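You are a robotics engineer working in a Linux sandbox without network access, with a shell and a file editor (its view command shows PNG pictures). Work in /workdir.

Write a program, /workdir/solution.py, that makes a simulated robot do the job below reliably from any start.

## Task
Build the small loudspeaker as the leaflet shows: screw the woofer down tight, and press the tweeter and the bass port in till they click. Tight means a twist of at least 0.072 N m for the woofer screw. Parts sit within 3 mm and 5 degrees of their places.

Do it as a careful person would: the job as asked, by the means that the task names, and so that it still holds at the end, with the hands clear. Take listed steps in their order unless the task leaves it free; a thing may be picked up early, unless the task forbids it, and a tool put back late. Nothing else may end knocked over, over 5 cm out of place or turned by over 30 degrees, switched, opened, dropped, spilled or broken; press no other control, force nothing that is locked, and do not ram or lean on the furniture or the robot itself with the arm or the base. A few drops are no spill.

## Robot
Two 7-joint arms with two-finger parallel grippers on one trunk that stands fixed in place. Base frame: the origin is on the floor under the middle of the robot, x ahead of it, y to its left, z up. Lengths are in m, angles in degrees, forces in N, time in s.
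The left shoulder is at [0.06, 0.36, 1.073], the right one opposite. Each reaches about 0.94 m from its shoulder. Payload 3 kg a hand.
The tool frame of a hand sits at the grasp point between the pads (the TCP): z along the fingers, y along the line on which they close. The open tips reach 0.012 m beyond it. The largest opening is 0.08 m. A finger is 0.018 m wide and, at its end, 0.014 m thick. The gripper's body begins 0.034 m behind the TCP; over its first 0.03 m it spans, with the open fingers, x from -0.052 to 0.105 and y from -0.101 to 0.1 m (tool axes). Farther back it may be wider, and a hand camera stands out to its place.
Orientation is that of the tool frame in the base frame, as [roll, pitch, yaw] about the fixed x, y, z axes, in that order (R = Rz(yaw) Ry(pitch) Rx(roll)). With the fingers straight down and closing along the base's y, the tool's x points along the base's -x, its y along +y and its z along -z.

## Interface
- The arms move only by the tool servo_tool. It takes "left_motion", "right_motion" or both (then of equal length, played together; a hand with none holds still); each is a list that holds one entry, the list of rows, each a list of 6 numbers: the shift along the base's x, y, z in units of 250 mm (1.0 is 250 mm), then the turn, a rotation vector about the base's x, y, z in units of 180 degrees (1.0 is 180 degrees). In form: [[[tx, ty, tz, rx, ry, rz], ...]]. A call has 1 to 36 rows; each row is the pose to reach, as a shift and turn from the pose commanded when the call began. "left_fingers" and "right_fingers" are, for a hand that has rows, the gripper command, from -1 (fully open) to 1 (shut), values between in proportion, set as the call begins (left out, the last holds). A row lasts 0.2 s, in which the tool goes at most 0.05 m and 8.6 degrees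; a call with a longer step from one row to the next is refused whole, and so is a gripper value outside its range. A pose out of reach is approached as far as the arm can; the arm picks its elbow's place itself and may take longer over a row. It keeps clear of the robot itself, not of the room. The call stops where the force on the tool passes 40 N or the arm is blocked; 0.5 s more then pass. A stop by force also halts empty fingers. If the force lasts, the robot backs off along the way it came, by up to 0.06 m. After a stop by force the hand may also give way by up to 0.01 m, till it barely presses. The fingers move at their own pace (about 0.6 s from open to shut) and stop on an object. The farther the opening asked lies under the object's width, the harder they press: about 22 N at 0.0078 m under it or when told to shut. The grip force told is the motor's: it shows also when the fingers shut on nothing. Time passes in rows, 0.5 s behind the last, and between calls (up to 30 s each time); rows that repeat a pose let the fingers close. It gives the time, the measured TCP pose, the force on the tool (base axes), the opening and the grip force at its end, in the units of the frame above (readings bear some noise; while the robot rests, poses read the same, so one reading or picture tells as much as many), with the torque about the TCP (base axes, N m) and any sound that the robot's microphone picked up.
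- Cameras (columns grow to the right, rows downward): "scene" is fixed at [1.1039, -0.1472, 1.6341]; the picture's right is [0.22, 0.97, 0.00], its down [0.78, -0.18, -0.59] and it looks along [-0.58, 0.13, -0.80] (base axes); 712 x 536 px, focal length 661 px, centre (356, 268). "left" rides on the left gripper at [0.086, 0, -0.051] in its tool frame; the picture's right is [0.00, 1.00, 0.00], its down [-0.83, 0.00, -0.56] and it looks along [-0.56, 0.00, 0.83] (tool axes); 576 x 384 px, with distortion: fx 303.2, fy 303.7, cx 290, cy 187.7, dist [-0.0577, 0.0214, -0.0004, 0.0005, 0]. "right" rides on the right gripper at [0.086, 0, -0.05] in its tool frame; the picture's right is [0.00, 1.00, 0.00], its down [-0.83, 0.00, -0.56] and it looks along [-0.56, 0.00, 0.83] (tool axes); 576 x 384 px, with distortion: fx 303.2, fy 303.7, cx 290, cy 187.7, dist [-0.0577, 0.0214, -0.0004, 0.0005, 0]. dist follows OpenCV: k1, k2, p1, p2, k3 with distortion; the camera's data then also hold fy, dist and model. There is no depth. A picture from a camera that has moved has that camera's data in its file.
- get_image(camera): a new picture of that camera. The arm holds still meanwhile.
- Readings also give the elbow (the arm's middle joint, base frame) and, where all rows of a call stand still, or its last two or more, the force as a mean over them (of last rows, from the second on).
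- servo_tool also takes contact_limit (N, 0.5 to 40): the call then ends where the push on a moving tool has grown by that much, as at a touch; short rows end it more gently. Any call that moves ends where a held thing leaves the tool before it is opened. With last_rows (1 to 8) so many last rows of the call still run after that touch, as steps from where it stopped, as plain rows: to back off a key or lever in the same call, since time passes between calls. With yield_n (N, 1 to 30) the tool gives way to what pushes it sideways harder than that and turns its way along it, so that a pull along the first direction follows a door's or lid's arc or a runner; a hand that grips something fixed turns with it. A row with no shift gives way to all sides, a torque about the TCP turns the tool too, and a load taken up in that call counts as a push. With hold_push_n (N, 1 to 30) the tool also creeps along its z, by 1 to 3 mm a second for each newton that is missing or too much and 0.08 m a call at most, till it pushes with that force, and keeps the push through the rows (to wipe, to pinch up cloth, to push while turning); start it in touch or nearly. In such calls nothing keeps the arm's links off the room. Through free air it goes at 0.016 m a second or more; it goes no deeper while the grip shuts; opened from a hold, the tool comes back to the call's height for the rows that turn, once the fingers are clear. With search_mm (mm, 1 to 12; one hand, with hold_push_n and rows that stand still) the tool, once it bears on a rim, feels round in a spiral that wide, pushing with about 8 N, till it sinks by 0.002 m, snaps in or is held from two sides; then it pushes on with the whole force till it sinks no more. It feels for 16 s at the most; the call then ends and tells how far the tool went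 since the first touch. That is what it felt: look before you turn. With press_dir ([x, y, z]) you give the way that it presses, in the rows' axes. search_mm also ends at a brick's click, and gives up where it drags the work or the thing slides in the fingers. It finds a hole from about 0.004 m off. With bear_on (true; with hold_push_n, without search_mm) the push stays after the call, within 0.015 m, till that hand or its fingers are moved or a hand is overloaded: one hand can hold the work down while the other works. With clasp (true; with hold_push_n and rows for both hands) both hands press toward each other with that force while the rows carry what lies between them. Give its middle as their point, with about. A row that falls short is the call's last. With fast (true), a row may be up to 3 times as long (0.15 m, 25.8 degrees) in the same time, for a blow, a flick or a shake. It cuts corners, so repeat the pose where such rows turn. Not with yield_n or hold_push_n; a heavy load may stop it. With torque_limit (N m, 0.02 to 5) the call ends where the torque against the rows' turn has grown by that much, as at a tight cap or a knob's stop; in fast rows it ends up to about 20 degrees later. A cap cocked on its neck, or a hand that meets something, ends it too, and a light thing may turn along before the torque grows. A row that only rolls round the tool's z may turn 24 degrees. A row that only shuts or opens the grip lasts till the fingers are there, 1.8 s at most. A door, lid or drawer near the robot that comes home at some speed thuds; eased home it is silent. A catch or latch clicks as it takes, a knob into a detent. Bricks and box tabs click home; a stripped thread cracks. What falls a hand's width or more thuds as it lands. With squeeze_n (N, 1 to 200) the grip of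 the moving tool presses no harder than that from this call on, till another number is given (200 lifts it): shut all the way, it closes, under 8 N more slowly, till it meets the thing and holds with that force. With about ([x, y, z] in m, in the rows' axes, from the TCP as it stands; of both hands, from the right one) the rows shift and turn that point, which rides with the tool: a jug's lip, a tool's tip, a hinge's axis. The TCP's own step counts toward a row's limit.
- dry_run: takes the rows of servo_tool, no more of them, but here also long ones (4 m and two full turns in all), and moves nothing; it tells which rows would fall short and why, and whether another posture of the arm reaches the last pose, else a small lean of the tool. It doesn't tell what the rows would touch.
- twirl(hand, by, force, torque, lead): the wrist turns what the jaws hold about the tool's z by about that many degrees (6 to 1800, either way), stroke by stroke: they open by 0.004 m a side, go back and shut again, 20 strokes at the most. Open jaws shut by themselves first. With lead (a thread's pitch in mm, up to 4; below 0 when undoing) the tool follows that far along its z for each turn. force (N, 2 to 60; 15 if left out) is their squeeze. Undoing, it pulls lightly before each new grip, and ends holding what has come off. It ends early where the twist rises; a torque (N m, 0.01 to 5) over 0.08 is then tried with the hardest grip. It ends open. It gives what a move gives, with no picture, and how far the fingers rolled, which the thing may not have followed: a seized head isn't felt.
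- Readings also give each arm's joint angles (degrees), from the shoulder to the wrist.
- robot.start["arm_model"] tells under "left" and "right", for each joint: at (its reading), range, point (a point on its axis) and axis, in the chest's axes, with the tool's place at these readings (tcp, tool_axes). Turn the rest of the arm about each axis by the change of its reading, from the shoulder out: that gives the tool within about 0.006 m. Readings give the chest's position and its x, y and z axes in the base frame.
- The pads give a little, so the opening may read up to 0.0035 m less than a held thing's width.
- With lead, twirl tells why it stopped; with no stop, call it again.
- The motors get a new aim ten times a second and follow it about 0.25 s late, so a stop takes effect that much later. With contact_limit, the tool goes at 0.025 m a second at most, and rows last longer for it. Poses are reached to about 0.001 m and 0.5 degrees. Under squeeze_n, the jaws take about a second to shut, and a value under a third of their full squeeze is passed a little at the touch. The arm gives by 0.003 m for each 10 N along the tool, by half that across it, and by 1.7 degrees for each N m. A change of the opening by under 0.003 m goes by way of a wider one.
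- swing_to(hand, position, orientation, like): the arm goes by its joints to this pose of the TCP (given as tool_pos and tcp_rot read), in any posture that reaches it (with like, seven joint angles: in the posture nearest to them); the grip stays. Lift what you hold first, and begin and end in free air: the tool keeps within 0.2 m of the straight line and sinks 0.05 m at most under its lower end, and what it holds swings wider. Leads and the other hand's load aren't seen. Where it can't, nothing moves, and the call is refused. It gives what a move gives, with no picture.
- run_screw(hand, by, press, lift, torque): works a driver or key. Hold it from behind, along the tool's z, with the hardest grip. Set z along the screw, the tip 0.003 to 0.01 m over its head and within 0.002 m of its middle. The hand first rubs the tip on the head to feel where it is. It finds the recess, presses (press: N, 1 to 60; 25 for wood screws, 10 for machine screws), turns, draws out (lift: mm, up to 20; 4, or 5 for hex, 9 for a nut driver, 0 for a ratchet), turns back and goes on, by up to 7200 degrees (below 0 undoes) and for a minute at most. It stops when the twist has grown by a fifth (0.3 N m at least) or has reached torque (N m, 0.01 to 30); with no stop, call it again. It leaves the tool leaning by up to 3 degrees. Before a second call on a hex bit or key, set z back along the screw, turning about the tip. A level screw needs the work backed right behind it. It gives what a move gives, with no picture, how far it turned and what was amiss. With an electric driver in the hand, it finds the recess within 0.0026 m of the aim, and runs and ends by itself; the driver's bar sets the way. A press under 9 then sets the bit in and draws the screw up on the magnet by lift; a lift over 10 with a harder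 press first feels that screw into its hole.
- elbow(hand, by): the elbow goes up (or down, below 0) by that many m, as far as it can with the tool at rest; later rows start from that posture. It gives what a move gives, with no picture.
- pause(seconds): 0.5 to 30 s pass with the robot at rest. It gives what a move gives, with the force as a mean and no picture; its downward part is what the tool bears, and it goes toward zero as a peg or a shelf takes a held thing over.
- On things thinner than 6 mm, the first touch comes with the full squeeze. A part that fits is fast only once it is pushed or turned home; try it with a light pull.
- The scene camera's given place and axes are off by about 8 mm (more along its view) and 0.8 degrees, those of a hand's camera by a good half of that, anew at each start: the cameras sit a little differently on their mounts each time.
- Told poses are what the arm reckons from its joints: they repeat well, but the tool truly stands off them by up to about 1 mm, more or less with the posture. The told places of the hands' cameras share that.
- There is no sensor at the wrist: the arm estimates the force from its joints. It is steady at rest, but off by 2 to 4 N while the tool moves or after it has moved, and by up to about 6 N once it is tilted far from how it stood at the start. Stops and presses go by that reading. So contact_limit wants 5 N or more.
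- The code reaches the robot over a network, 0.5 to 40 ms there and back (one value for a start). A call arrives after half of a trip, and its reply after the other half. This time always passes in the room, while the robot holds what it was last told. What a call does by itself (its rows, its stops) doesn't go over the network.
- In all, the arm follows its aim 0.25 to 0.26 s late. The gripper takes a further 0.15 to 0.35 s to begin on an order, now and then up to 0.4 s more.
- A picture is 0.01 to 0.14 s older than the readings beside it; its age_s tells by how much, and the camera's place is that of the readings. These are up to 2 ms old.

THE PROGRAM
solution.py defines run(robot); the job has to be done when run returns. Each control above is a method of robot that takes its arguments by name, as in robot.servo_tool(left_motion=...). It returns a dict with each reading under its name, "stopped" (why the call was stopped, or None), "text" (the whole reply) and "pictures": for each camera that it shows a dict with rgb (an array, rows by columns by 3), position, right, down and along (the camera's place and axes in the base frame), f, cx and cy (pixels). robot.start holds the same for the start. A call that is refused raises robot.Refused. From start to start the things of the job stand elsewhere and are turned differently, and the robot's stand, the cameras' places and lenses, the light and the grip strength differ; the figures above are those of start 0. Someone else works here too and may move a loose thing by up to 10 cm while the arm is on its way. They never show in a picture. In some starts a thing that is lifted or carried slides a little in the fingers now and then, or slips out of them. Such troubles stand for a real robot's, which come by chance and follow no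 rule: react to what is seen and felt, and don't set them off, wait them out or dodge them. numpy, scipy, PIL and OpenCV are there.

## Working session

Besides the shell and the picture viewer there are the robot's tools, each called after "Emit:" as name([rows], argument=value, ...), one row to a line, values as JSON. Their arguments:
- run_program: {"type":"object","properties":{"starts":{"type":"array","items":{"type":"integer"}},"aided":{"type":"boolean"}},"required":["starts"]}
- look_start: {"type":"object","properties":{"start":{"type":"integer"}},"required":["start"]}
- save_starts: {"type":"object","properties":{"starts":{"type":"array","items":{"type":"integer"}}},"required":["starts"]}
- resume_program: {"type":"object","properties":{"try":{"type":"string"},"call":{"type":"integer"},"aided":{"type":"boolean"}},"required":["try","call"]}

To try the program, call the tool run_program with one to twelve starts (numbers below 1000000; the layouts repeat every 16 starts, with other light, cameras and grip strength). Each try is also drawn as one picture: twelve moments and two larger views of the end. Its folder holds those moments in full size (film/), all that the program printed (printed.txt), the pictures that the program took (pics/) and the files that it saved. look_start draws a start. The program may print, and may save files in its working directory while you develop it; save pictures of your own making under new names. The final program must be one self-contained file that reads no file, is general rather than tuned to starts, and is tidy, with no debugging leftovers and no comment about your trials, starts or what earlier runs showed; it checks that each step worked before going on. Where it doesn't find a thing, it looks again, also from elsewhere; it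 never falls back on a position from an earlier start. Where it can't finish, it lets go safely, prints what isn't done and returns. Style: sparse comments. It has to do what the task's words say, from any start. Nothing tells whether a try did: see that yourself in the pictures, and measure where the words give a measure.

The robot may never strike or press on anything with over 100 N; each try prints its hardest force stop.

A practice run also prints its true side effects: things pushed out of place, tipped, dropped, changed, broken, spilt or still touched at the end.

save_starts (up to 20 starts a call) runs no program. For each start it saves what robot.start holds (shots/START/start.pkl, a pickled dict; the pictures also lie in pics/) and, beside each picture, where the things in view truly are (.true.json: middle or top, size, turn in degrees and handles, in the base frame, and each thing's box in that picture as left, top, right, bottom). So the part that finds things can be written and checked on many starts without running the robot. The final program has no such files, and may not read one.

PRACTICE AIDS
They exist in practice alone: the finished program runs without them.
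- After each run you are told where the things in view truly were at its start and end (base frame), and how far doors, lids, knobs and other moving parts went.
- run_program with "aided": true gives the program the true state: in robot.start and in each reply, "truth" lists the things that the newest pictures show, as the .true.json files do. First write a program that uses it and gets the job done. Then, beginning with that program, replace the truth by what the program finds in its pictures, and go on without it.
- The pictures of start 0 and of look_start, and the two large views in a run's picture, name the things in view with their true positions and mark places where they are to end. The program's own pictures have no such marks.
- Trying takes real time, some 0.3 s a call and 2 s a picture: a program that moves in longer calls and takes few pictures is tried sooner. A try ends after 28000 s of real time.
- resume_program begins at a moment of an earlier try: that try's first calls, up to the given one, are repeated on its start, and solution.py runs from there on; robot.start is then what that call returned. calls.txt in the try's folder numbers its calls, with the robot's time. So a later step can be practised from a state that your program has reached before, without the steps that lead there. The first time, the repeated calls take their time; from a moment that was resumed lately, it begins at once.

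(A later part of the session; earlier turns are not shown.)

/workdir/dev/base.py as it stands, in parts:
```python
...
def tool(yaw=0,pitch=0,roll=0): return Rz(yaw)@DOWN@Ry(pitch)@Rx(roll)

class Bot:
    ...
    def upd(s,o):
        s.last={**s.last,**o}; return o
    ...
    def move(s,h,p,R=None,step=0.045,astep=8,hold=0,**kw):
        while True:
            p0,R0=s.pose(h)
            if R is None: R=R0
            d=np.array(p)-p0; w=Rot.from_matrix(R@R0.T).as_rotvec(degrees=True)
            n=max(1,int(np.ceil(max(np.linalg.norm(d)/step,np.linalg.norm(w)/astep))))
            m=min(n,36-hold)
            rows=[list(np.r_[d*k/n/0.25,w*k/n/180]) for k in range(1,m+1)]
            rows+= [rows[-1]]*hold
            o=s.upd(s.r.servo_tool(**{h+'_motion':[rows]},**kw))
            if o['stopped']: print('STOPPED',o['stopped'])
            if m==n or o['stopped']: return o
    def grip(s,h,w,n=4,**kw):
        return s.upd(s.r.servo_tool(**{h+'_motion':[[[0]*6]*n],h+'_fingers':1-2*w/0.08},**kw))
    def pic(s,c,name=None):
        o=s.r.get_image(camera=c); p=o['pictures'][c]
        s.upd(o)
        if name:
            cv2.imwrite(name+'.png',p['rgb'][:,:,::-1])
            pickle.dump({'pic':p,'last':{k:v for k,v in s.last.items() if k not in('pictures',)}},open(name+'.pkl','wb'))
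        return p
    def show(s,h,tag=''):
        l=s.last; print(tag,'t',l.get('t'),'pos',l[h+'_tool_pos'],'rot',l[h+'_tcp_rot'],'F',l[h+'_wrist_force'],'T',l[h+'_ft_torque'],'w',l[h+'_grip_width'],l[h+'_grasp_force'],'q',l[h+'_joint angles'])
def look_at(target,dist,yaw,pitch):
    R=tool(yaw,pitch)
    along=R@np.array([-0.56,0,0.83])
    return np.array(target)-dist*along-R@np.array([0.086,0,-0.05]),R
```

View /workdir/pics/a.png

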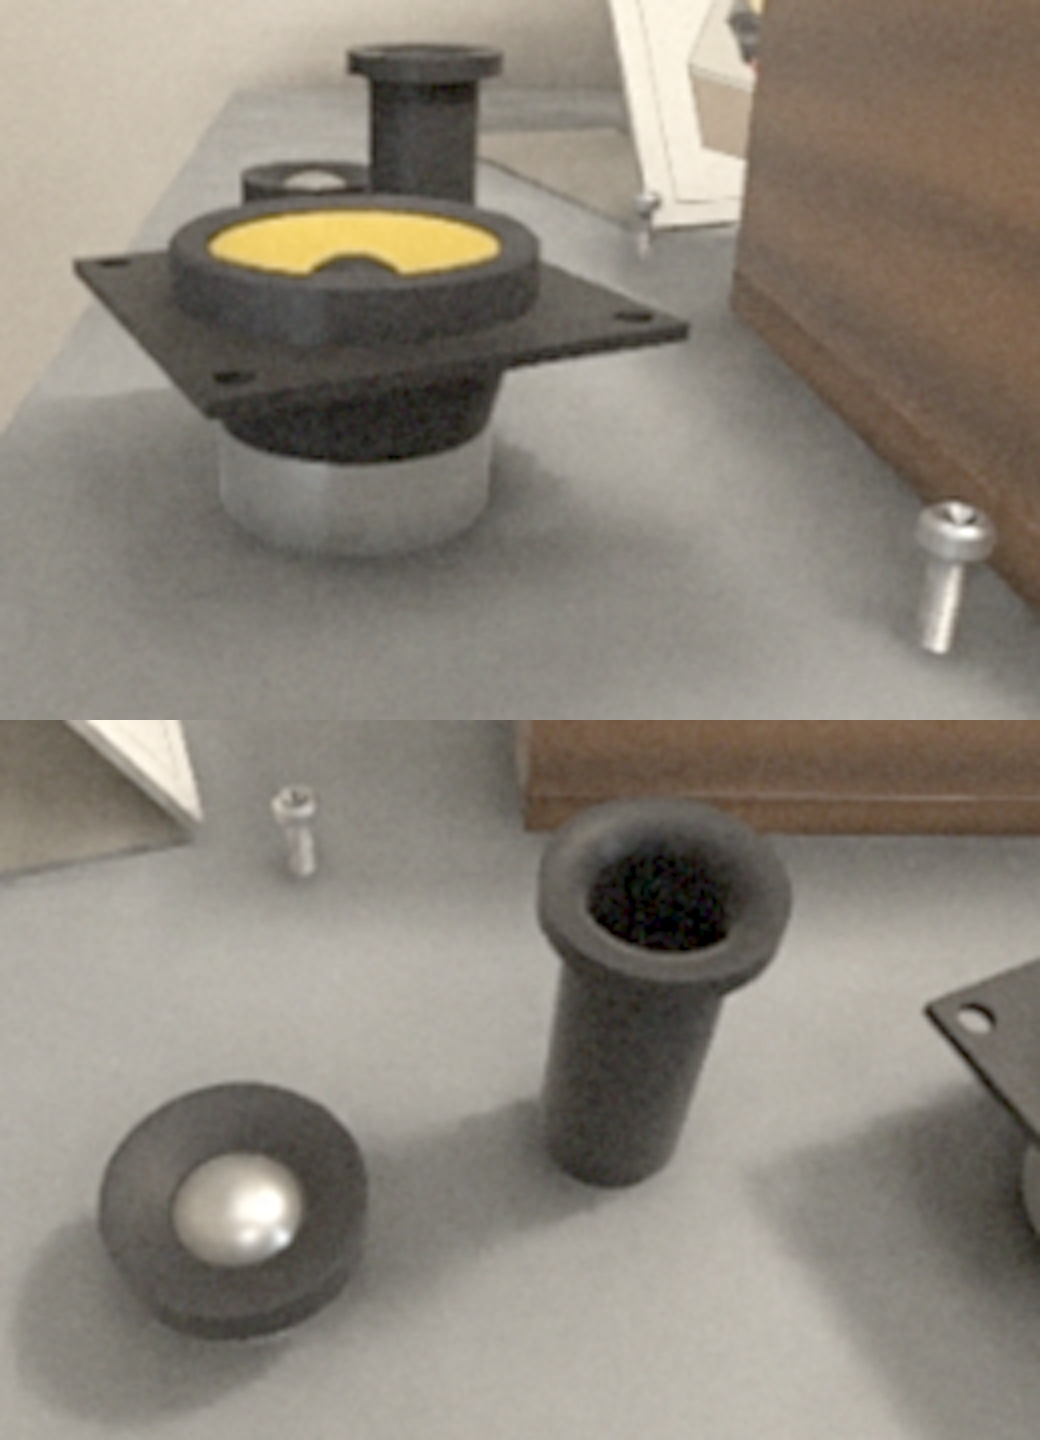

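```bash
cd /workdir; cat > dev/e2.py <<'E'
def tr(o,names=('woofer','screw','electric','cabinet')):
    for t in o.get('truth',[]):
        if any(n in t['name'] for n in names) and 'block' not in t['name']: print('    ',t['name'],t['centre'],t.get('yaw'),t.get('tilt'),t.get('pivot',''))
def said(o): print('   >>',[l for l in o['text'].split('\n') if not l.startswith(('left','right_','chest','t:','right joints'))])
def run(robot):
    b=Bot(robot); h='right'
    b.move(h,[0.404,-0.02,0.90],tool(0))
    b.move(h,[0.404,-0.02,0.782],tool(0),step=0.02); b.show(h,'at woofer')
    o=b.grip(h,0,6); b.show(h,'grip'); said(o)
    b.move(h,[0.404,-0.02,0.90],step=0.02); b.show(h,'lift'); b.pic(h,'w_held'); tr(b.last)
    b.move(h,[0.555,-0.012,0.90],tool(-24)); b.pic(h,'w_over'); tr(b.last)
    o=b.move(h,[0.555,-0.012,0.84],tool(-24),step=0.005,contact_limit=6); b.show(h,'down'); said(o)
    b.pic(h,'w_down'); tr(b.last)
    o=b.grip(h,0.08,5); said(o)
    b.move(h,[0.555,-0.012,0.93]); b.move(h,[0.555,-0.012,0.93],tool(0)); b.pic(h,'w_in'); tr(b.last)
    b.move(h,[0.555,-0.012,1.02])
    b.move(h,[0.764,0.071,1.02],tool(26)); 
    o=b.move(h,[0.764,0.071,0.93],tool(26),step=0.02); b.show(h,'at driver'); said(o)
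    o=b.grip(h,0,6); b.show(h,'grip'); said(o)
    o=b.move(h,[0.764,0.071,1.06],step=0.02); b.show(h,'lift'); said(o); b.pic(h,'d_held'); tr(b.last)
    b.move(h,[0.566,-0.139,1.06],tool(0))
    b.move(h,[0.566,-0.139,0.952],tool(0),step=0.02);b.move(h,[0.566,-0.139,0.952],tool(0)); b.show(h,'over screw'); b.pic(h,'d_over'); b.pic('scene','d_over_s'); tr(b.last)
E
cat dev/base.py dev/e2.py > solution.py
```

```text
(no output)
```

Emit:
run_program(starts=[0], aided=true)

```text
start 0: the program ran to its end; ended at 28 s after 24 calls; force stops 0; side effects: none; picture: runs/004_start0/film.png
truly, at the start (base frame, m): loudspeaker cabinet middle [0.555, -0.012, 0.78], turned 0.0 degrees; woofer middle [0.404, -0.02, 0.753], turned 114.0 degrees; woofer screw middle [0.566, -0.139, 0.74], turned 154.0 degrees; woofer screw middle [0.489, 0.136, 0.74], turned -74.0 degrees; woofer screw middle [0.629, 0.003, 0.74], turned 1.0 degrees; woofer screw middle [0.482, -0.067, 0.74], turned -170.0 degrees; tweeter middle [0.394, 0.14, 0.742], turned 108.0 degrees; bass port middle [0.421, 0.076, 0.762], turned 168.0 degrees; loudspeaker leaflet middle [0.674, 0.306, 0.863], turned 15.0 degrees; electric cross screwdriver middle [0.764, 0.071, 0.889], turned 26.0 degrees; way bar (green end pushed in: it drives in; red: o middle [0.767, 0.066, 0.838], slid to 0.005 (shut -0.005, open 0.005); electric cross screwdriver shaft middle [0.764, 0.071, 0.785], turned to -0.0 degrees (shut 0.0, open 360.0); yellow screwdriver block middle [0.764, 0.071, 0.765], turned 26.0 degrees; cross screwdriver middle [0.756, -0.103, 0.745], turned 2.0 degrees; woofer screw block middle [0.715, -0.027, 0.742], turned 0.0 degrees
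truly, at the end (base frame, m): loudspeaker cabinet middle [0.555, -0.012, 0.78], turned 0.0 degrees; woofer middle [0.555, -0.012, 0.819], turned 90.0 degrees; woofer screw middle [0.566, -0.139, 0.74], turned 154.0 degrees; woofer screw middle [0.489, 0.136, 0.74], turned -74.0 degrees; woofer screw middle [0.629, 0.003, 0.74], turned 1.0 degrees; woofer screw middle [0.482, -0.067, 0.74], turned -170.0 degrees; tweeter middle [0.394, 0.14, 0.742], turned 108.0 degrees; bass port middle [0.421, 0.076, 0.762], turned 168.0 degrees; cross screwdriver middle [0.756, -0.103, 0.745], turned 2.0 degrees; woofer screw block middle [0.715, -0.027, 0.742], turned 0.0 degrees; electric cross screwdriver middle [0.764, 0.071, 0.889], turned 26.0 degrees; loudspeaker leaflet middle [0.674, 0.306, 0.863], turned 15.0 degrees; way bar (green end pushed in: it drives in; red: o middle [0.767, 0.066, 0.838], slid to 0.005 (shut -0.005, open 0.005); electric cross screwdriver shaft middle [0.764, 0.071, 0.785], turned to -0.0 degrees (shut 0.0, open 360.0); yellow screwdriver block middle [0.764, 0.071, 0.765], turned 26.0 degrees; driver valve middle [0.899, -0.092, 0.786], turned -115.0 degrees
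truly, parts that move: way bar (green end pushed in: it drives in; red: o slides from -5 (shut) to 5 (open) mm: 5 at the start, 5 to 5 on the way, 5 at the end; electric cross screwdriver shaft turns from 0 (shut) to 360 (open) degrees: -0 at the start, -0 to -0 on the way, -0 at the end
 [0.764, 0.071, 0.785] None None [0.764, 0.072, 0.736]
     cross screwdriver [0.756, -0.103, 0.745] 2.0 0 
   >> []
     loudspeaker cabinet [0.555, -0.012, 0.78] 0.0 0 
     woofer [0.555, -0.012, 0.819] 90.0 0 
     woofer screw [0.566, -0.139, 0.74] 154.0 0 
     woofer screw [0.489, 0.136, 0.74] -74.0 0 
     woofer screw [0.629, 0.003, 0.74] 1.0 0 
     woofer screw [0.482, -0.067, 0.74] -170.0 0 
     electric cross screwdriver [0.764, 0.071, 0.889] 26.0 0 
     electric cross screwdriver shaft [0.764, 0.071, 0.785] None None [0.764, 0.072, 0.736]
     cross screwdriver [0.756, -0.103, 0.745] 2.0 0 
at driver t 19.9 pos [0.736, 0.0586, 1.0017] rot [-179.8, 0.3, -157.3] F [1.9, 2.2, 0.8] T [-0.37, 0.29, 0.06] w 0.0796 0.2 q [30.0, 62.9, 5.9, 29.9, -5.5, 87.1, 10.2]
   >> ['right hand out of reach, approached as far as the arm can: row 2 (row 2: the arm is stretched; short by 0.02 m and 1.0 degrees)']
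grip t 22.4 pos [0.736, 0.0586, 1.0016] rot [-179.8, 0.3, -157.3] F [1.8, 1.4, 1.6] T [-0.26, 0.27, 0.02] w 0.0 17.2 q [30.0, 62.9, 6.0, 29.9, -5.6, 87.1, 10.2]
   >> []
lift t 23.3 pos [0.7359, 0.0588, 1.0034] rot [-179.8, 0.3, -157.2] F [1.1, 0.6, 0.7] T [-0.14, 0.1, -0.02] w 0.0 17.3 q [30.2, 62.8, 5.4, 29.7, -5.0, 87.3, 10.1]
   >> ['right hand out of reach, approached as far as the arm can: row 1 (row 1: the arm is stretched; short by 0.015 m and 0.0 degrees)']
     loudspeaker cabinet [0.555, -0.012, 0.78] 0.0 0 
     woofer [0.555, -0.012, 0.819] 90.0 0 
     woofer screw [0.566, -0.139, 0.74] 154.0 0 
     woofer screw [0.489, 0.136, 0.74] -74.0 0 
     woofer screw [0.629, 0.003, 0.74] 1.0 0 
     woofer screw [0.482, -0.067, 0.74] -170.0 0 
     electric cross screwdriver [0.764, 0.071, 0.889] 26.0 0 
     electric cross screwdriver shaft [0.764, 0.071, 0.785] None None [0.764, 0.072, 0.736]
over screw t 28.0 pos [0.5658, -0.1389, 0.9522] rot [-179.7, -0.1, 179.9] F [1.0, 0.1, 0.1] T [0.0, 0.15, -0.02] w 0.0 17.6 q [26.7, 9.6, -3.1, 125.1, 0.4, 45.6, 23.4]
     loudspeaker cabinet [0.555, -0.012, 0.78] 0.0 0 
     woofer [0.555, -0.012, 0.819] 90.0 0 
     woofer screw [0.566, -0.139, 0.74] 154.0 0 
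     woofer screw [0.489, 0.136, 0.74] -74.0 0 
     woofer screw [0.629, 0.003, 0.74] 1.0 0 
     woofer screw [0.482, -0.067, 0.74] -170.0 0 
     cross screwdriver [0.756, -0.103, 0.745] 2.0 0 
     electric cross screwdriver [0.764, 0.071, 0.889] 26.0 0 
     electric cross screwdriver shaft [0.764, 0.071, 0.785] None None [0.764, 0.072, 0.736]
```

```bash
cd /workdir; cat runs/004_start0/calls.txt | head -20; head -50 runs/004_start0/printed.txt | grep -v '^     '; cat > dev/dbg.py <<'E'
def tr(o,names=('woofer','screw','electric','cabinet')):
    for t in o.get('truth',[]):
        if any(n in t['name'] for n in names) and 'block' not in t['name'] and not t['name'].startswith('cross'): print('    ',t['name'],t['centre'],t.get('yaw'),t.get('tilt'),t.get('pivot',''),t.get('axis',''))
def said(o): print('   >>',[l for l in o['text'].split('\n') if not l.startswith(('left_','left joints','right_','chest','t:','right joints'))])
E
cat > dev/e3.py <<'E'
def run(robot):
    b=Bot(robot); h='left'
    b.move('right',[0.5,-0.35,1.05])
    b.move('right',*look_at([0.566,-0.139,0.76],0.2,90,-30))
    b.move(h,[0.764,0.071,1.03],tool(26)); 
    o=b.move(h,[0.764,0.071,0.93],tool(26),step=0.02); b.show(h,'at driver'); said(o)
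    o=b.grip(h,0,6); b.show(h,'grip'); said(o)
    o=b.move(h,[0.764,0.071,1.06],step=0.02); b.show(h,'lift'); said(o); b.pic(h,'d_held'); tr(b.last,['electric'])
    b.move(h,[0.566,-0.139,1.06],tool(-45))
    b.move(h,[0.566,-0.139,0.952],tool(-45),step=0.02);b.move(h,[0.566,-0.139,0.952],tool(-45)); b.show(h,'over screw'); b.pic(h,'d_over'); b.pic('right','d_over_s'); tr(b.last)
E
cat dev/base.py dev/dbg.py dev/e3.py > solution.py
```

```text
1 1.7 s servo_tool
2 3.4 s servo_tool
3 5.5 s servo_tool
4 7.2 s servo_tool
5 7.2 s get_image
6 8.6 s servo_tool
7 8.6 s get_image
8 11.7 s servo_tool
9 11.7 s get_image
10 13.7 s servo_tool
11 14.6 s servo_tool
12 15.7 s servo_tool
13 15.7 s get_image
14 16.8 s servo_tool
15 18.9 s servo_tool
16 19.9 s servo_tool
17 22.4 s servo_tool
18 23.3 s servo_tool
19 23.4 s get_image
20 25.6 s servo_tool
at woofer t 3.4 pos [0.4049, -0.0206, 0.7822] rot [180.0, 0.0, 180.0] F [0.1, 0.5, 0.6] T [-0.1, 0.26, 0.06] w 0.08 0.1 q [29.0, 24.2, 12.9, 138.5, -16.8, 18.6, 56.8]
grip t 5.5 pos [0.4049, -0.0204, 0.782] rot [180.0, 0.0, 180.0] F [0.3, 1.4, 0.8] T [-0.09, 0.19, 0.1] w 0.0576 22.1 q [29.1, 24.2, 12.9, 138.5, -16.9, 18.5, 56.9]
   >> []
lift t 7.2 pos [0.4039, -0.0201, 0.8997] rot [-179.9, 0.0, 180.0] F [1.8, 1.4, -3.9] T [-0.08, 0.2, -0.03] w 0.0576 21.1 q [23.7, 6.0, 20.7, 140.5, -3.8, 34.0, 47.5]
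STOPPED stopped in row 13 (right hand): the force on the tool changed by as much as was asked; the commanded pose now lies on the row's line, as far along as the tool got
down t 11.7 pos [0.5552, -0.0123, 0.8481] rot [180.0, -0.1, 156.1] F [2.0, 1.5, -1.2] T [-0.11, 0.19, 0.21] w 0.0576 21.7 q [24.0, 28.6, 11.2, 115.0, -8.7, 37.2, 64.7]
   >> ["stopped in row 13 (right hand): the force on the tool changed by as much as was asked; the commanded pose now lies on the row's line, as far along as the tool got"]
   >> []
at driver t 19.9 pos [0.736, 0.0586, 1.0017] rot [-179.8, 0.3, -157.3] F [1.9, 2.2, 0.8] T [-0.37, 0.29, 0.06] w 0.0796 0.2 q [30.0, 62.9, 5.9, 29.9, -5.5, 87.1, 10.2]
   >> ['right hand out of reach, approached as far as the arm can: row 2 (row 2: the arm is stretched; short by 0.02 m and 1.0 degrees)']
grip t 22.4 pos [0.736, 0.0586, 1.0016] rot [-179.8, 0.3, -157.3] F [1.8, 1.4, 1.6] T [-0.26, 0.27, 0.02] w 0.0 17.2 q [30.0, 62.9, 6.0, 29.9, -5.6, 87.1, 10.2]
   >> []
lift t 23.3 pos [0.7359, 0.0588, 1.0034] rot [-179.8, 0.3, -157.2] F [1.1, 0.6, 0.7] T [-0.14, 0.1, -0.02] w 0.0 17.3 q [30.2, 62.8, 5.4, 29.7, -5.0, 87.3, 10.1]
   >> ['right hand out of reach, approached as far as the arm can: row 1 (row 1: the arm is stretched; short by 0.015 m and 0.0 degrees)']
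```

Emit:
resume_program(try="004_start0", call=14, aided=true)

```text
start 0: the program ran to its end; ended at 33 s after 12 calls; force stops 0; side effects: nearfield tool power is still touched; picture: runs/005_start0/film.png
truly, at the start (base frame, m): loudspeaker cabinet middle [0.555, -0.012, 0.78], turned 0.0 degrees; woofer middle [0.404, -0.02, 0.753], turned 114.0 degrees; woofer screw middle [0.566, -0.139, 0.74], turned 154.0 degrees; woofer screw middle [0.489, 0.136, 0.74], turned -74.0 degrees; woofer screw middle [0.629, 0.003, 0.74], turned 1.0 degrees; woofer screw middle [0.482, -0.067, 0.74], turned -170.0 degrees; tweeter middle [0.394, 0.14, 0.742], turned 108.0 degrees; bass port middle [0.421, 0.076, 0.762], turned 168.0 degrees; loudspeaker leaflet middle [0.674, 0.306, 0.863], turned 15.0 degrees; electric cross screwdriver middle [0.764, 0.071, 0.889], turned 26.0 degrees; way bar (green end pushed in: it drives in; red: o middle [0.767, 0.066, 0.838], slid to 0.005 (shut -0.005, open 0.005); electric cross screwdriver shaft middle [0.764, 0.071, 0.785], turned to -0.0 degrees (shut 0.0, open 360.0); yellow screwdriver block middle [0.764, 0.071, 0.765], turned 26.0 degrees; cross screwdriver middle [0.756, -0.103, 0.745], turned 2.0 degrees; woofer screw block middle [0.715, -0.027, 0.742], turned 0.0 degrees
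truly, at the end (base frame, m): loudspeaker cabinet middle [0.555, -0.012, 0.78], turned 0.0 degrees; woofer middle [0.555, -0.012, 0.819], turned 90.0 degrees; woofer screw middle [0.566, -0.139, 0.74], turned 154.0 degrees; woofer screw middle [0.489, 0.136, 0.74], turned -74.0 degrees; woofer screw middle [0.629, 0.003, 0.74], turned 1.0 degrees; woofer screw middle [0.482, -0.067, 0.74], turned -170.0 degrees; tweeter middle [0.394, 0.14, 0.742], turned 108.0 degrees; bass port middle [0.421, 0.076, 0.762], turned 168.0 degrees; electric cross screwdriver middle [0.613, -0.089, 1.018], turned -28.0 degrees; way bar (green end pushed in: it drives in; red: o middle [0.61, -0.093, 0.968], slid to 0.005 (shut -0.005, open 0.005); electric cross screwdriver shaft middle [0.613, -0.089, 0.914], turned to -0.0 degrees (shut 0.0, open 360.0); cross screwdriver middle [0.756, -0.103, 0.745], turned 2.0 degrees; woofer screw block middle [0.715, -0.027, 0.742], turned 0.0 degrees; yellow screwdriver block middle [0.764, 0.071, 0.765], turned 26.0 degrees; driver valve middle [0.899, -0.092, 0.786], turned -115.0 degrees; power valve middle [0.899, -0.012, 0.804], turned -130.0 degrees
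truly, parts that move: way bar (green end pushed in: it drives in; red: o slides from -5 (shut) to 5 (open) mm: 5 at the start, 5 to 5 on the way, 5 at the end; electric cross screwdriver shaft turns from 0 (shut) to 360 (open) degrees: -0 at the start, -0 to -0 on the way, -0 at the end
at driver t 25.4 pos [0.7643, 0.071, 0.9305] rot [-179.9, -0.1, -154.0] F [0.4, -0.3, 1.0] T [0.09, 0.2, 0.09] w 0.08 0.1 q [18.0, 48.2, 6.6, 66.7, -5.3, 65.4, 50.6]
   >> []
grip t 27.5 pos [0.7644, 0.0711, 0.9303] rot [-179.9, -0.1, -154.0] F [0.5, -0.3, 0.4] T [0.06, 0.16, 0.13] w 0.0418 22.1 q [18.0, 48.1, 6.7, 66.8, -5.3, 65.3, 50.6]
   >> []
lift t 29.4 pos [0.7638, 0.0708, 1.0589] rot [180.0, -0.1, -154.0] F [-0.2, -1.0, -2.9] T [0.24, -0.03, 0.12] w 0.0418 22.6 q [18.7, 45.0, 6.6, 53.2, -4.6, 82.0, 50.0]
   >> []
     electric cross screwdriver [0.764, 0.071, 1.018] 26.0 0  
     electric cross screwdriver shaft [0.764, 0.071, 0.914] None None [0.763, 0.071, 0.865] [0.0, 0.0, 1.0]
over screw t 32.8 pos [0.613, -0.0885, 1.0599] rot [-179.8, 0.0, 151.8] F [0.1, -0.5, -1.9] T [0.21, 0.11, -0.04] w 0.0418 21.9 q [25.5, 32.0, 18.4, 76.3, -9.8, 73.2, 15.9]
     loudspeaker cabinet [0.555, -0.012, 0.78] 0.0 0  
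     woofer [0.555, -0.012, 0.819] 90.0 0  
     woofer screw [0.566, -0.139, 0.74] 154.0 0  
     woofer screw [0.489, 0.136, 0.74] -74.0 0  
     woofer screw [0.629, 0.003, 0.74] 1.0 0  
     woofer screw [0.482, -0.067, 0.74] -170.0 0  
     electric cross screwdriver [0.613, -0.089, 1.018] -28.0 0  
     electric cross screwdriver shaft [0.613, -0.089, 0.914] None None [0.613, -0.089, 0.865] [0.0, 0.0, 1.0]
```

View /workdir/runs/005_start0/film.png

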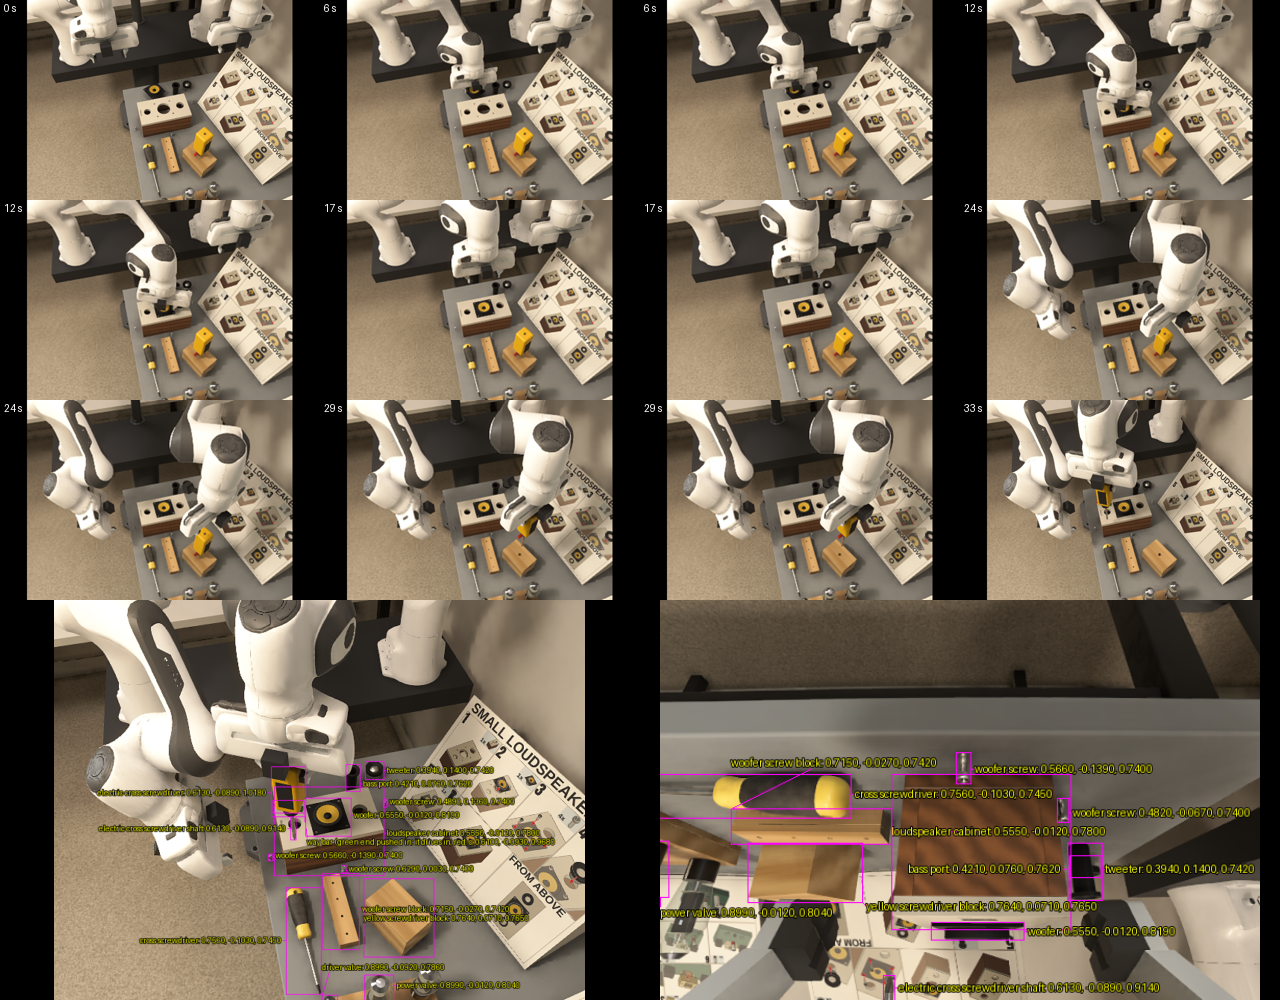

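```bash
cd /workdir; cat runs/005_start0/calls.txt | tail -14; cat runs/005_start0/printed.txt | head -5
```

```text
13 15.7 s get_image
14 16.8 s servo_tool
15 18.9 s servo_tool
16 21.8 s servo_tool
17 23.9 s servo_tool
18 25.4 s servo_tool
19 27.5 s servo_tool
20 29.4 s servo_tool
21 29.4 s get_image
22 31.4 s servo_tool
23 32.1 s servo_tool
24 32.8 s servo_tool
25 32.8 s get_image
26 32.9 s get_image
at driver t 25.4 pos [0.7643, 0.071, 0.9305] rot [-179.9, -0.1, -154.0] F [0.4, -0.3, 1.0] T [0.09, 0.2, 0.09] w 0.08 0.1 q [18.0, 48.2, 6.6, 66.7, -5.3, 65.4, 50.6]
   >> []
grip t 27.5 pos [0.7644, 0.0711, 0.9303] rot [-179.9, -0.1, -154.0] F [0.5, -0.3, 0.4] T [0.06, 0.16, 0.13] w 0.0418 22.1 q [18.0, 48.1, 6.7, 66.8, -5.3, 65.3, 50.6]
   >> []
lift t 29.4 pos [0.7638, 0.0708, 1.0589] rot [180.0, -0.1, -154.0] F [-0.2, -1.0, -2.9] T [0.24, -0.03, 0.12] w 0.0418 22.6 q [18.7, 45.0, 6.6, 53.2, -4.6, 82.0, 50.0]
```

```bash
cd /workdir; sed -i "s/            if o\['stopped'\]: print('STOPPED',o\['stopped'\])/            if o['stopped'] or np.linalg.norm(s.pose(h)[0]-p)>0.003: said(o)/" dev/base.py; cat > dev/e3.py <<'E'
def run(robot):
    b=Bot(robot); h='left'
    b.move('right',*look_at([0.566,-0.139,0.76],0.36,90,-40)); b.show('right')
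    b.move(h,[0.566,-0.139,1.06],tool(-60))
    b.move(h,[0.566,-0.139,0.950],tool(-60),step=0.02);b.move(h,[0.566,-0.139,0.950],tool(-60)); b.show(h,'over screw'); b.pic(h,'d_over'); b.pic('right','d_over_s'); tr(b.last)
    o=b.upd(robot.run_screw(hand=h,by=360,press=5,lift=20)); said(o); b.show(h,'picked'); b.pic(h,'d_pick'); b.pic('right','d_pick_s'); tr(b.last)
E
cat dev/base.py dev/dbg.py dev/e3.py > solution.py
```

```text
(no output)
```

Emit:
resume_program(try="005_start0", call=21, aided=true)

```text
start 0: the program ran to its end; ended at 130 s after 9 calls; force stops 0; side effects: nearfield tool power is still touched; picture: runs/006_start0/film.png
truly, at the start (base frame, m): loudspeaker cabinet middle [0.555, -0.012, 0.78], turned 0.0 degrees; woofer middle [0.404, -0.02, 0.753], turned 114.0 degrees; woofer screw middle [0.566, -0.139, 0.74], turned 154.0 degrees; woofer screw middle [0.489, 0.136, 0.74], turned -74.0 degrees; woofer screw middle [0.629, 0.003, 0.74], turned 1.0 degrees; woofer screw middle [0.482, -0.067, 0.74], turned -170.0 degrees; tweeter middle [0.394, 0.14, 0.742], turned 108.0 degrees; bass port middle [0.421, 0.076, 0.762], turned 168.0 degrees; loudspeaker leaflet middle [0.674, 0.306, 0.863], turned 15.0 degrees; electric cross screwdriver middle [0.764, 0.071, 0.889], turned 26.0 degrees; way bar (green end pushed in: it drives in; red: o middle [0.767, 0.066, 0.838], slid to 0.005 (shut -0.005, open 0.005); electric cross screwdriver shaft middle [0.764, 0.071, 0.785], turned to -0.0 degrees (shut 0.0, open 360.0); yellow screwdriver block middle [0.764, 0.071, 0.765], turned 26.0 degrees; cross screwdriver middle [0.756, -0.103, 0.745], turned 2.0 degrees; woofer screw block middle [0.715, -0.027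, 0.742], turned 0.0 degrees
truly, at the end (base frame, m): loudspeaker cabinet middle [0.555, -0.012, 0.78], turned 0.0 degrees; woofer middle [0.555, -0.012, 0.819], turned 90.0 degrees; woofer screw middle [0.565, -0.136, 0.74], turned -136.0 degrees; woofer screw middle [0.489, 0.136, 0.74], turned -74.0 degrees; woofer screw middle [0.629, 0.003, 0.74], turned 1.0 degrees; woofer screw middle [0.482, -0.067, 0.74], turned -170.0 degrees; tweeter middle [0.394, 0.14, 0.742], turned 108.0 degrees; bass port middle [0.421, 0.076, 0.762], turned 168.0 degrees; electric cross screwdriver middle [0.568, -0.134, 0.901], turned -126.0 degrees; way bar (green end pushed in: it drives in; red: o middle [0.563, -0.131, 0.851], slid to 0.005 (shut -0.005, open 0.005); electric cross screwdriver shaft middle [0.566, -0.134, 0.797], turned to -280.5 degrees (shut 0.0, open 360.0); cross screwdriver middle [0.756, -0.103, 0.745], turned 2.0 degrees; woofer screw block middle [0.715, -0.027, 0.742], turned 0.0 degrees; yellow screwdriver block middle [0.764, 0.071, 0.765], turned 26.0 degrees; driver valve middle [0.899, -0.092, 0.786], turned -115.0 degrees; power valve middle [0.899, -0.012, 0.804], turned -130.0 degrees
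truly, parts that move: way bar (green end pushed in: it drives in; red: o slides from -5 (shut) to 5 (open) mm: 5 at the start, 5 to 5 on the way, 5 at the end; electric cross screwdriver shaft turns from 0 (shut) to 360 (open) degrees: -0 at the start, -280.5 to -0 on the way, -280.5 at the end
 t 30.7 pos [0.5653, -0.3882, 0.8761] rot [179.8, 39.7, -89.9] F [1.8, 1.9, 0.4] T [-0.12, 0.1, 0.21] w 0.0796 0.0 q [-5.8, 18.3, -8.2, 127.2, 50.0, 58.6, -140.2]
over screw t 35.8 pos [0.5665, -0.1385, 0.9501] rot [-179.7, -0.3, 119.9] F [0.4, -0.7, -1.9] T [0.13, 0.17, -0.04] w 0.0418 22.5 q [27.0, 37.7, 22.5, 84.7, -15.3, 61.0, -7.3]
     loudspeaker cabinet [0.555, -0.012, 0.78] 0.0 0  
     woofer [0.555, -0.012, 0.819] 90.0 0  
     woofer screw [0.566, -0.139, 0.74] 154.0 0  
     woofer screw [0.489, 0.136, 0.74] -74.0 0  
     woofer screw [0.629, 0.003, 0.74] 1.0 0  
     woofer screw [0.482, -0.067, 0.74] -170.0 0  
     electric cross screwdriver [0.566, -0.138, 0.909] -60.0 0  
     electric cross screwdriver shaft [0.565, -0.138, 0.805] None None [0.565, -0.138, 0.756] [0.01, 0.0, 1.0]
   >> ['turned: 0.0', 'stopped: the bit has found no recess']
picked t 130.1 pos [0.5685, -0.1338, 0.9425] rot [-179.6, 0.6, 54.1] F [0.8, -1.8, -2.0] T [0.17, 0.46, 0.07] w 0.0418 22.1 q [19.0, 40.5, 32.6, 85.1, -22.7, 61.5, -69.7]
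     loudspeaker cabinet [0.555, -0.012, 0.78] 0.0 0  
     woofer [0.555, -0.012, 0.819] 90.0 0  
     woofer screw [0.565, -0.136, 0.74] -136.0 8  
     woofer screw [0.489, 0.136, 0.74] -74.0 0  
     woofer screw [0.629, 0.003, 0.74] 1.0 0  
     woofer screw [0.482, -0.067, 0.74] -170.0 0  
     electric cross screwdriver [0.568, -0.134, 0.901] -126.0 1  
     electric cross screwdriver shaft [0.566, -0.134, 0.797] None None [0.566, -0.135, 0.748] [0.01, 0.0, 1.0]
```

```bash
cd /workdir; cat > dev/view.py <<'E'
import sys,cv2,numpy as np
# view.py out cols spec... ; spec = file[:x0,y0,x1,y1[:scale]] (coordinates of the raw picture; hand pictures are shown turned upright)
out,cols=sys.argv[1],int(sys.argv[2]); ims=[]
for s in sys.argv[3:]:
    a=s.split(':'); im=cv2.imread(a[0]); hand=im.shape[1]==576
    if len(a)>1 and a[1]:
        x0,y0,x1,y1=map(int,a[1].split(',')); im=im[y0:y1,x0:x1]
    if hand: im=im[::-1,::-1]
    k=float(a[2]) if len(a)>2 else 1
    ims.append(cv2.resize(im,None,fx=k,fy=k,interpolation=cv2.INTER_CUBIC))
H=max(i.shape[0] for i in ims); W=max(i.shape[1] for i in ims)
M=np.zeros((H*((len(ims)+cols-1)//cols),W*cols,3),np.uint8)
for k,i in enumerate(ims): M[k//cols*H:k//cols*H+i.shape[0],k%cols*W:k%cols*W+i.shape[1]]=i
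cv2.imwrite(out,M)
E
cd runs/006_start0; python3 ../../dev/view.py /workdir/pics/a.png 3 d_over.png d_over.png:230,60,350,140:4.8 d_over_s.png:230,140,350,220:4.8 d_pick.png d_pick.png:230,60,350,140:4.8 d_pick_s.png:230,140,350,220:4.8; tail -9 calls.txt
```

```text
22 30.7 s servo_tool
23 33.4 s servo_tool
24 35.1 s servo_tool
25 35.8 s servo_tool
26 35.8 s get_image
27 35.9 s get_image
28 130.1 s run_screw
29 130.1 s get_image
30 130.1 s get_image
```

View /workdir/pics/a.png

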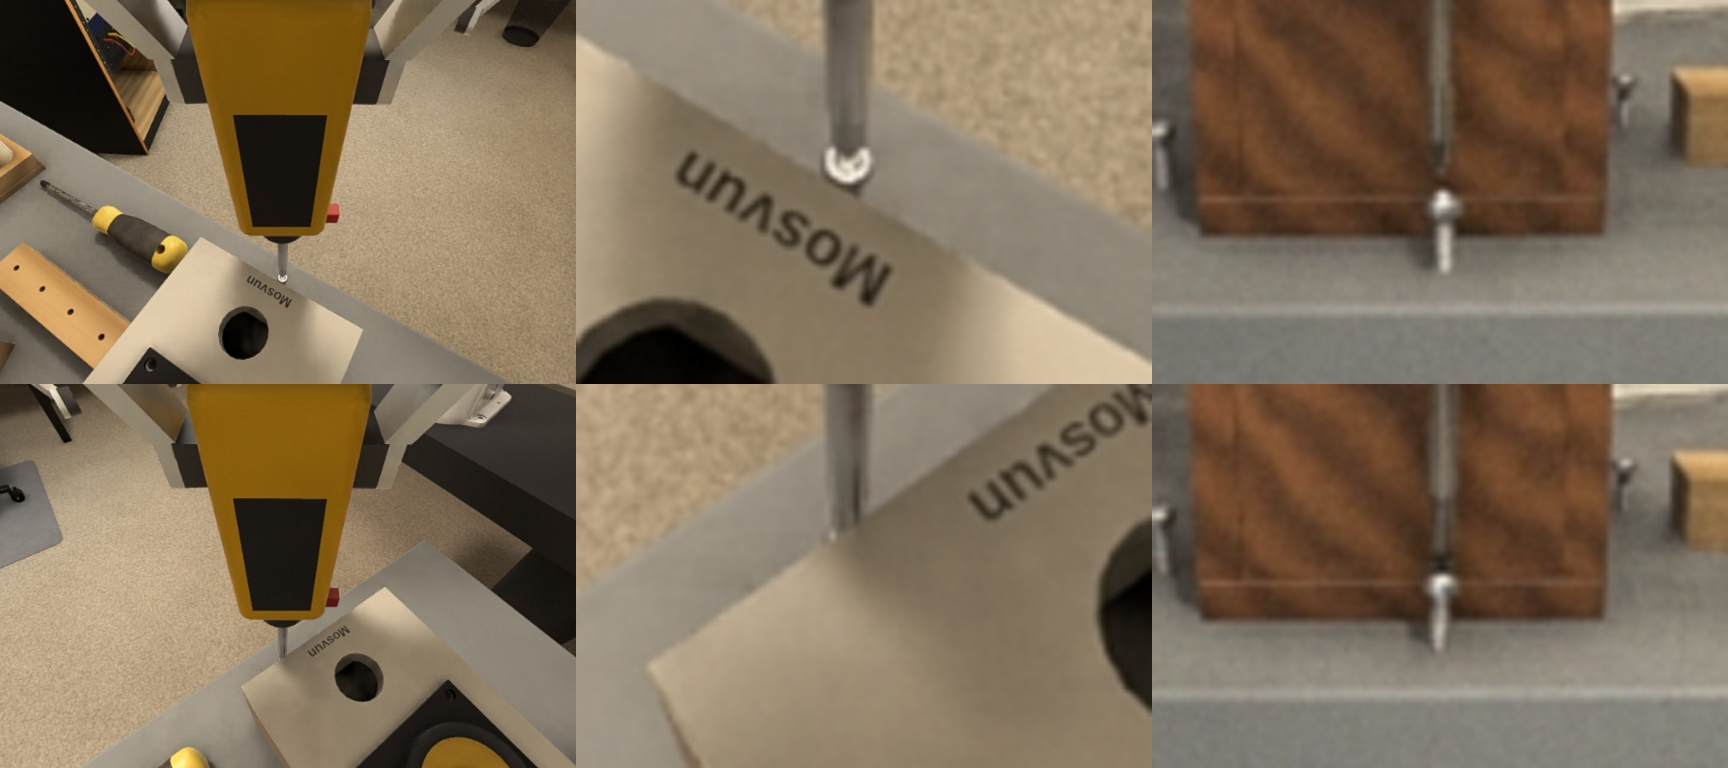

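```bash
cd /workdir; cat >> dev/base.py <<'E'
def shift(b,h,d,n=1,hold=0,**kw):
    rows=[list(np.r_[np.array(d)*k/n/0.25,0,0,0]) for k in range(1,n+1)]; rows+=[rows[-1]]*hold
    return b.upd(b.r.servo_tool(**{h+'_motion':[rows]},**kw))
def near(o,p,names=('woofer screw','shaft')):
    for t in o.get('truth',[]):
        if any(t['name'].endswith(n) for n in names) and np.linalg.norm(np.array(t['centre'][:2])-p[:2])<0.03: print('    ',t['name'][-6:],t['centre'],t.get('yaw'),t.get('tilt'),t.get('pivot',''),t.get('now',''))
E
cat > dev/e3.py <<'E'
def run(robot):
    b=Bot(robot); h='left'; S=np.array([0.566,-0.139])
    shift(b,h,[0.0007,-0.0007,-0.003],2)
    for k in range(8):
        o=shift(b,h,[0,0,-0.001],2,2); b.show(h,k); said(o); b.pic('right',f'dn{k}'); near(b.last,S)
    o=shift(b,h,[0,0,0.02],8,2); b.show(h,k); said(o); b.pic('right',f'up'); near(b.last,S)
E
cat dev/base.py dev/dbg.py dev/e3.py > solution.py
```

```text
(no output)
```

Emit:
resume_program(try="006_start0", call=27, aided=true)

```text
start 0: the program ran to its end; ended at 50 s after 19 calls; force stops 0; side effects: nearfield tool power is still touched; picture: runs/007_start0/film.png
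truly, at the start (base frame, m): loudspeaker cabinet middle [0.555, -0.012, 0.78], turned 0.0 degrees; woofer middle [0.404, -0.02, 0.753], turned 114.0 degrees; woofer screw middle [0.566, -0.139, 0.74], turned 154.0 degrees; woofer screw middle [0.489, 0.136, 0.74], turned -74.0 degrees; woofer screw middle [0.629, 0.003, 0.74], turned 1.0 degrees; woofer screw middle [0.482, -0.067, 0.74], turned -170.0 degrees; tweeter middle [0.394, 0.14, 0.742], turned 108.0 degrees; bass port middle [0.421, 0.076, 0.762], turned 168.0 degrees; loudspeaker leaflet middle [0.674, 0.306, 0.863], turned 15.0 degrees; electric cross screwdriver middle [0.764, 0.071, 0.889], turned 26.0 degrees; way bar (green end pushed in: it drives in; red: o middle [0.767, 0.066, 0.838], slid to 0.005 (shut -0.005, open 0.005); electric cross screwdriver shaft middle [0.764, 0.071, 0.785], turned to -0.0 degrees (shut 0.0, open 360.0); yellow screwdriver block middle [0.764, 0.071, 0.765], turned 26.0 degrees; cross screwdriver middle [0.756, -0.103, 0.745], turned 2.0 degrees; woofer screw block middle [0.715, -0.027, 0.742], turned 0.0 degrees
truly, at the end (base frame, m): loudspeaker cabinet middle [0.555, -0.012, 0.78], turned 0.0 degrees; woofer middle [0.555, -0.012, 0.819], turned 90.0 degrees; woofer screw middle [0.565, -0.139, 0.74], turned -15.0 degrees; woofer screw middle [0.489, 0.136, 0.74], turned -74.0 degrees; woofer screw middle [0.629, 0.003, 0.74], turned 1.0 degrees; woofer screw middle [0.482, -0.067, 0.74], turned -170.0 degrees; tweeter middle [0.394, 0.14, 0.742], turned 108.0 degrees; bass port middle [0.421, 0.076, 0.762], turned 168.0 degrees; electric cross screwdriver middle [0.566, -0.139, 0.917], turned -60.0 degrees; way bar (green end pushed in: it drives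 in; red: o middle [0.562, -0.142, 0.867], slid to 0.005 (shut -0.005, open 0.005); electric cross screwdriver shaft middle [0.566, -0.139, 0.813], turned to -185.5 degrees (shut 0.0, open 360.0); cross screwdriver middle [0.756, -0.103, 0.745], turned 2.0 degrees; woofer screw block middle [0.715, -0.027, 0.742], turned 0.0 degrees; yellow screwdriver block middle [0.764, 0.071, 0.765], turned 26.0 degrees; driver valve middle [0.899, -0.092, 0.786], turned -115.0 degrees; power valve middle [0.899, -0.012, 0.804], turned -130.0 degrees
truly, parts that move: way bar (green end pushed in: it drives in; red: o slides from -5 (shut) to 5 (open) mm: 5 at the start, 5 to 5 on the way, 5 at the end; electric cross screwdriver shaft turns from 0 (shut) to 360 (open) degrees: -0 at the start, -185.5 to -0 on the way, -185.5 at the end
 [27.2, 38.1, 22.4, 84.7, -15.5, 60.6, -7.1]
   >> []
      screw [0.566, -0.139, 0.74] 154.0 0  
      shaft [0.565, -0.139, 0.801] None None [0.565, -0.139, 0.752] -0.0
1 t 39.4 pos [0.5665, -0.1391, 0.9449] rot [-179.8, -0.3, 119.9] F [0.1, -0.6, -1.0] T [0.04, 0.05, 0.04] w 0.0418 21.5 q [27.2, 38.2, 22.4, 84.7, -15.5, 60.5, -7.1]
   >> []
      screw [0.566, -0.139, 0.74] 154.0 0  
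      shaft [0.565, -0.139, 0.8] None None [0.565, -0.139, 0.75] -0.0
2 t 40.7 pos [0.5664, -0.1392, 0.9437] rot [-179.8, -0.3, 119.9] F [0.2, -1.1, -1.6] T [0.11, 0.05, 0.04] w 0.0418 22.1 q [27.2, 38.3, 22.4, 84.8, -15.5, 60.4, -7.1]
   >> []
      screw [0.566, -0.139, 0.74] 154.0 0  
      shaft [0.565, -0.139, 0.799] None None [0.565, -0.139, 0.749] -0.0
3 t 42.1 pos [0.5662, -0.1391, 0.9426] rot [-179.8, -0.3, 119.9] F [0.1, -1.3, -1.1] T [0.11, -0.01, 0.03] w 0.0418 22.1 q [27.2, 38.3, 22.3, 84.8, -15.6, 60.3, -7.1]
   >> []
      screw [0.566, -0.139, 0.74] 154.0 1  
      shaft [0.565, -0.139, 0.797] None None [0.565, -0.139, 0.748] 0.0
4 t 43.4 pos [0.5663, -0.1392, 0.9422] rot [-179.8, -0.2, 119.9] F [0.4, -1.7, -0.3] T [0.12, 0.03, 0.07] w 0.0418 21.8 q [27.2, 38.4, 22.3, 84.8, -15.6, 60.2, -7.1]
   >> []
      screw [0.566, -0.139, 0.74] 154.0 2  
      shaft [0.566, -0.139, 0.797] None None [0.565, -0.139, 0.748] 0.0
5 t 44.7 pos [0.5664, -0.1391, 0.9421] rot [-179.8, -0.2, 119.9] F [0.3, -1.8, 1.2] T [0.14, 0.02, 0.03] w 0.0418 21.7 q [27.2, 38.4, 22.3, 84.8, -15.6, 60.2, -7.1]
   >> []
      screw [0.566, -0.139, 0.74] 154.0 2  
      shaft [0.566, -0.139, 0.797] None None [0.565, -0.139, 0.748] 0.0
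6 t 46.0 pos [0.5664, -0.1391, 0.9421] rot [-179.8, -0.2, 119.9] F [0.2, -2.0, 4.0] T [0.16, 0.1, 0.09] w 0.0418 22.2 q [27.2, 38.4, 22.3, 84.8, -15.6, 60.2, -7.1]
   >> []
      screw [0.566, -0.139, 0.74] 154.0 1  
      shaft [0.566, -0.139, 0.797] None None [0.565, -0.139, 0.748] 0.0
7 t 47.4 pos [0.5666, -0.1393, 0.942] rot [-179.8, -0.2, 119.9] F [0.3, -1.3, 5.6] T [0.08, 0.05, 0.09] w 0.0418 22.1 q [27.3, 38.4, 22.3, 84.8, -15.6, 60.1, -7.0]
   >> []
      screw [0.566, -0.139, 0.74] 62.0 1  
      shaft [0.566, -0.139, 0.797] None None [0.566, -0.139, 0.748] -106.7
7 t 49.9 pos [0.5664, -0.1393, 0.9587] rot [-179.8, -0.3, 119.9] F [0.3, -0.2, -2.0] T [0.08, 0.04, -0.04] w 0.0418 22.1 q [27.1, 37.3, 22.6, 84.0, -15.1, 62.0, -7.4]
   >> []
      screw [0.565, -0.139, 0.74] -15.0 0  
      shaft [0.566, -0.139, 0.813] None None [0.566, -0.139, 0.764] -185.5
```

```bash
cd /workdir; cat > dev/e3.py <<'E'
def run(robot):
    b=Bot(robot); h='left'; S=np.array([0.566,-0.139])
    b.move(h,[0.5665,-0.139,0.950],tool(-26)); b.move(h,[0.5665,-0.139,0.947],tool(-26)); b.pic('right'); near(b.last,S)
    shift(b,h,[0,0,-0.003],2)
    for k in range(5):
        o=shift(b,h,[0,0,-0.001],2,2); b.show(h,k); said(o); b.pic('right',f'dn{k}'); near(b.last,S)
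    o=shift(b,h,[0,0,0.02],8,2); b.show(h,k); said(o); b.pic('right',f'up'); near(b.last,S)
E
cat dev/base.py dev/dbg.py dev/e3.py > solution.py
```

```text
(no output)
```

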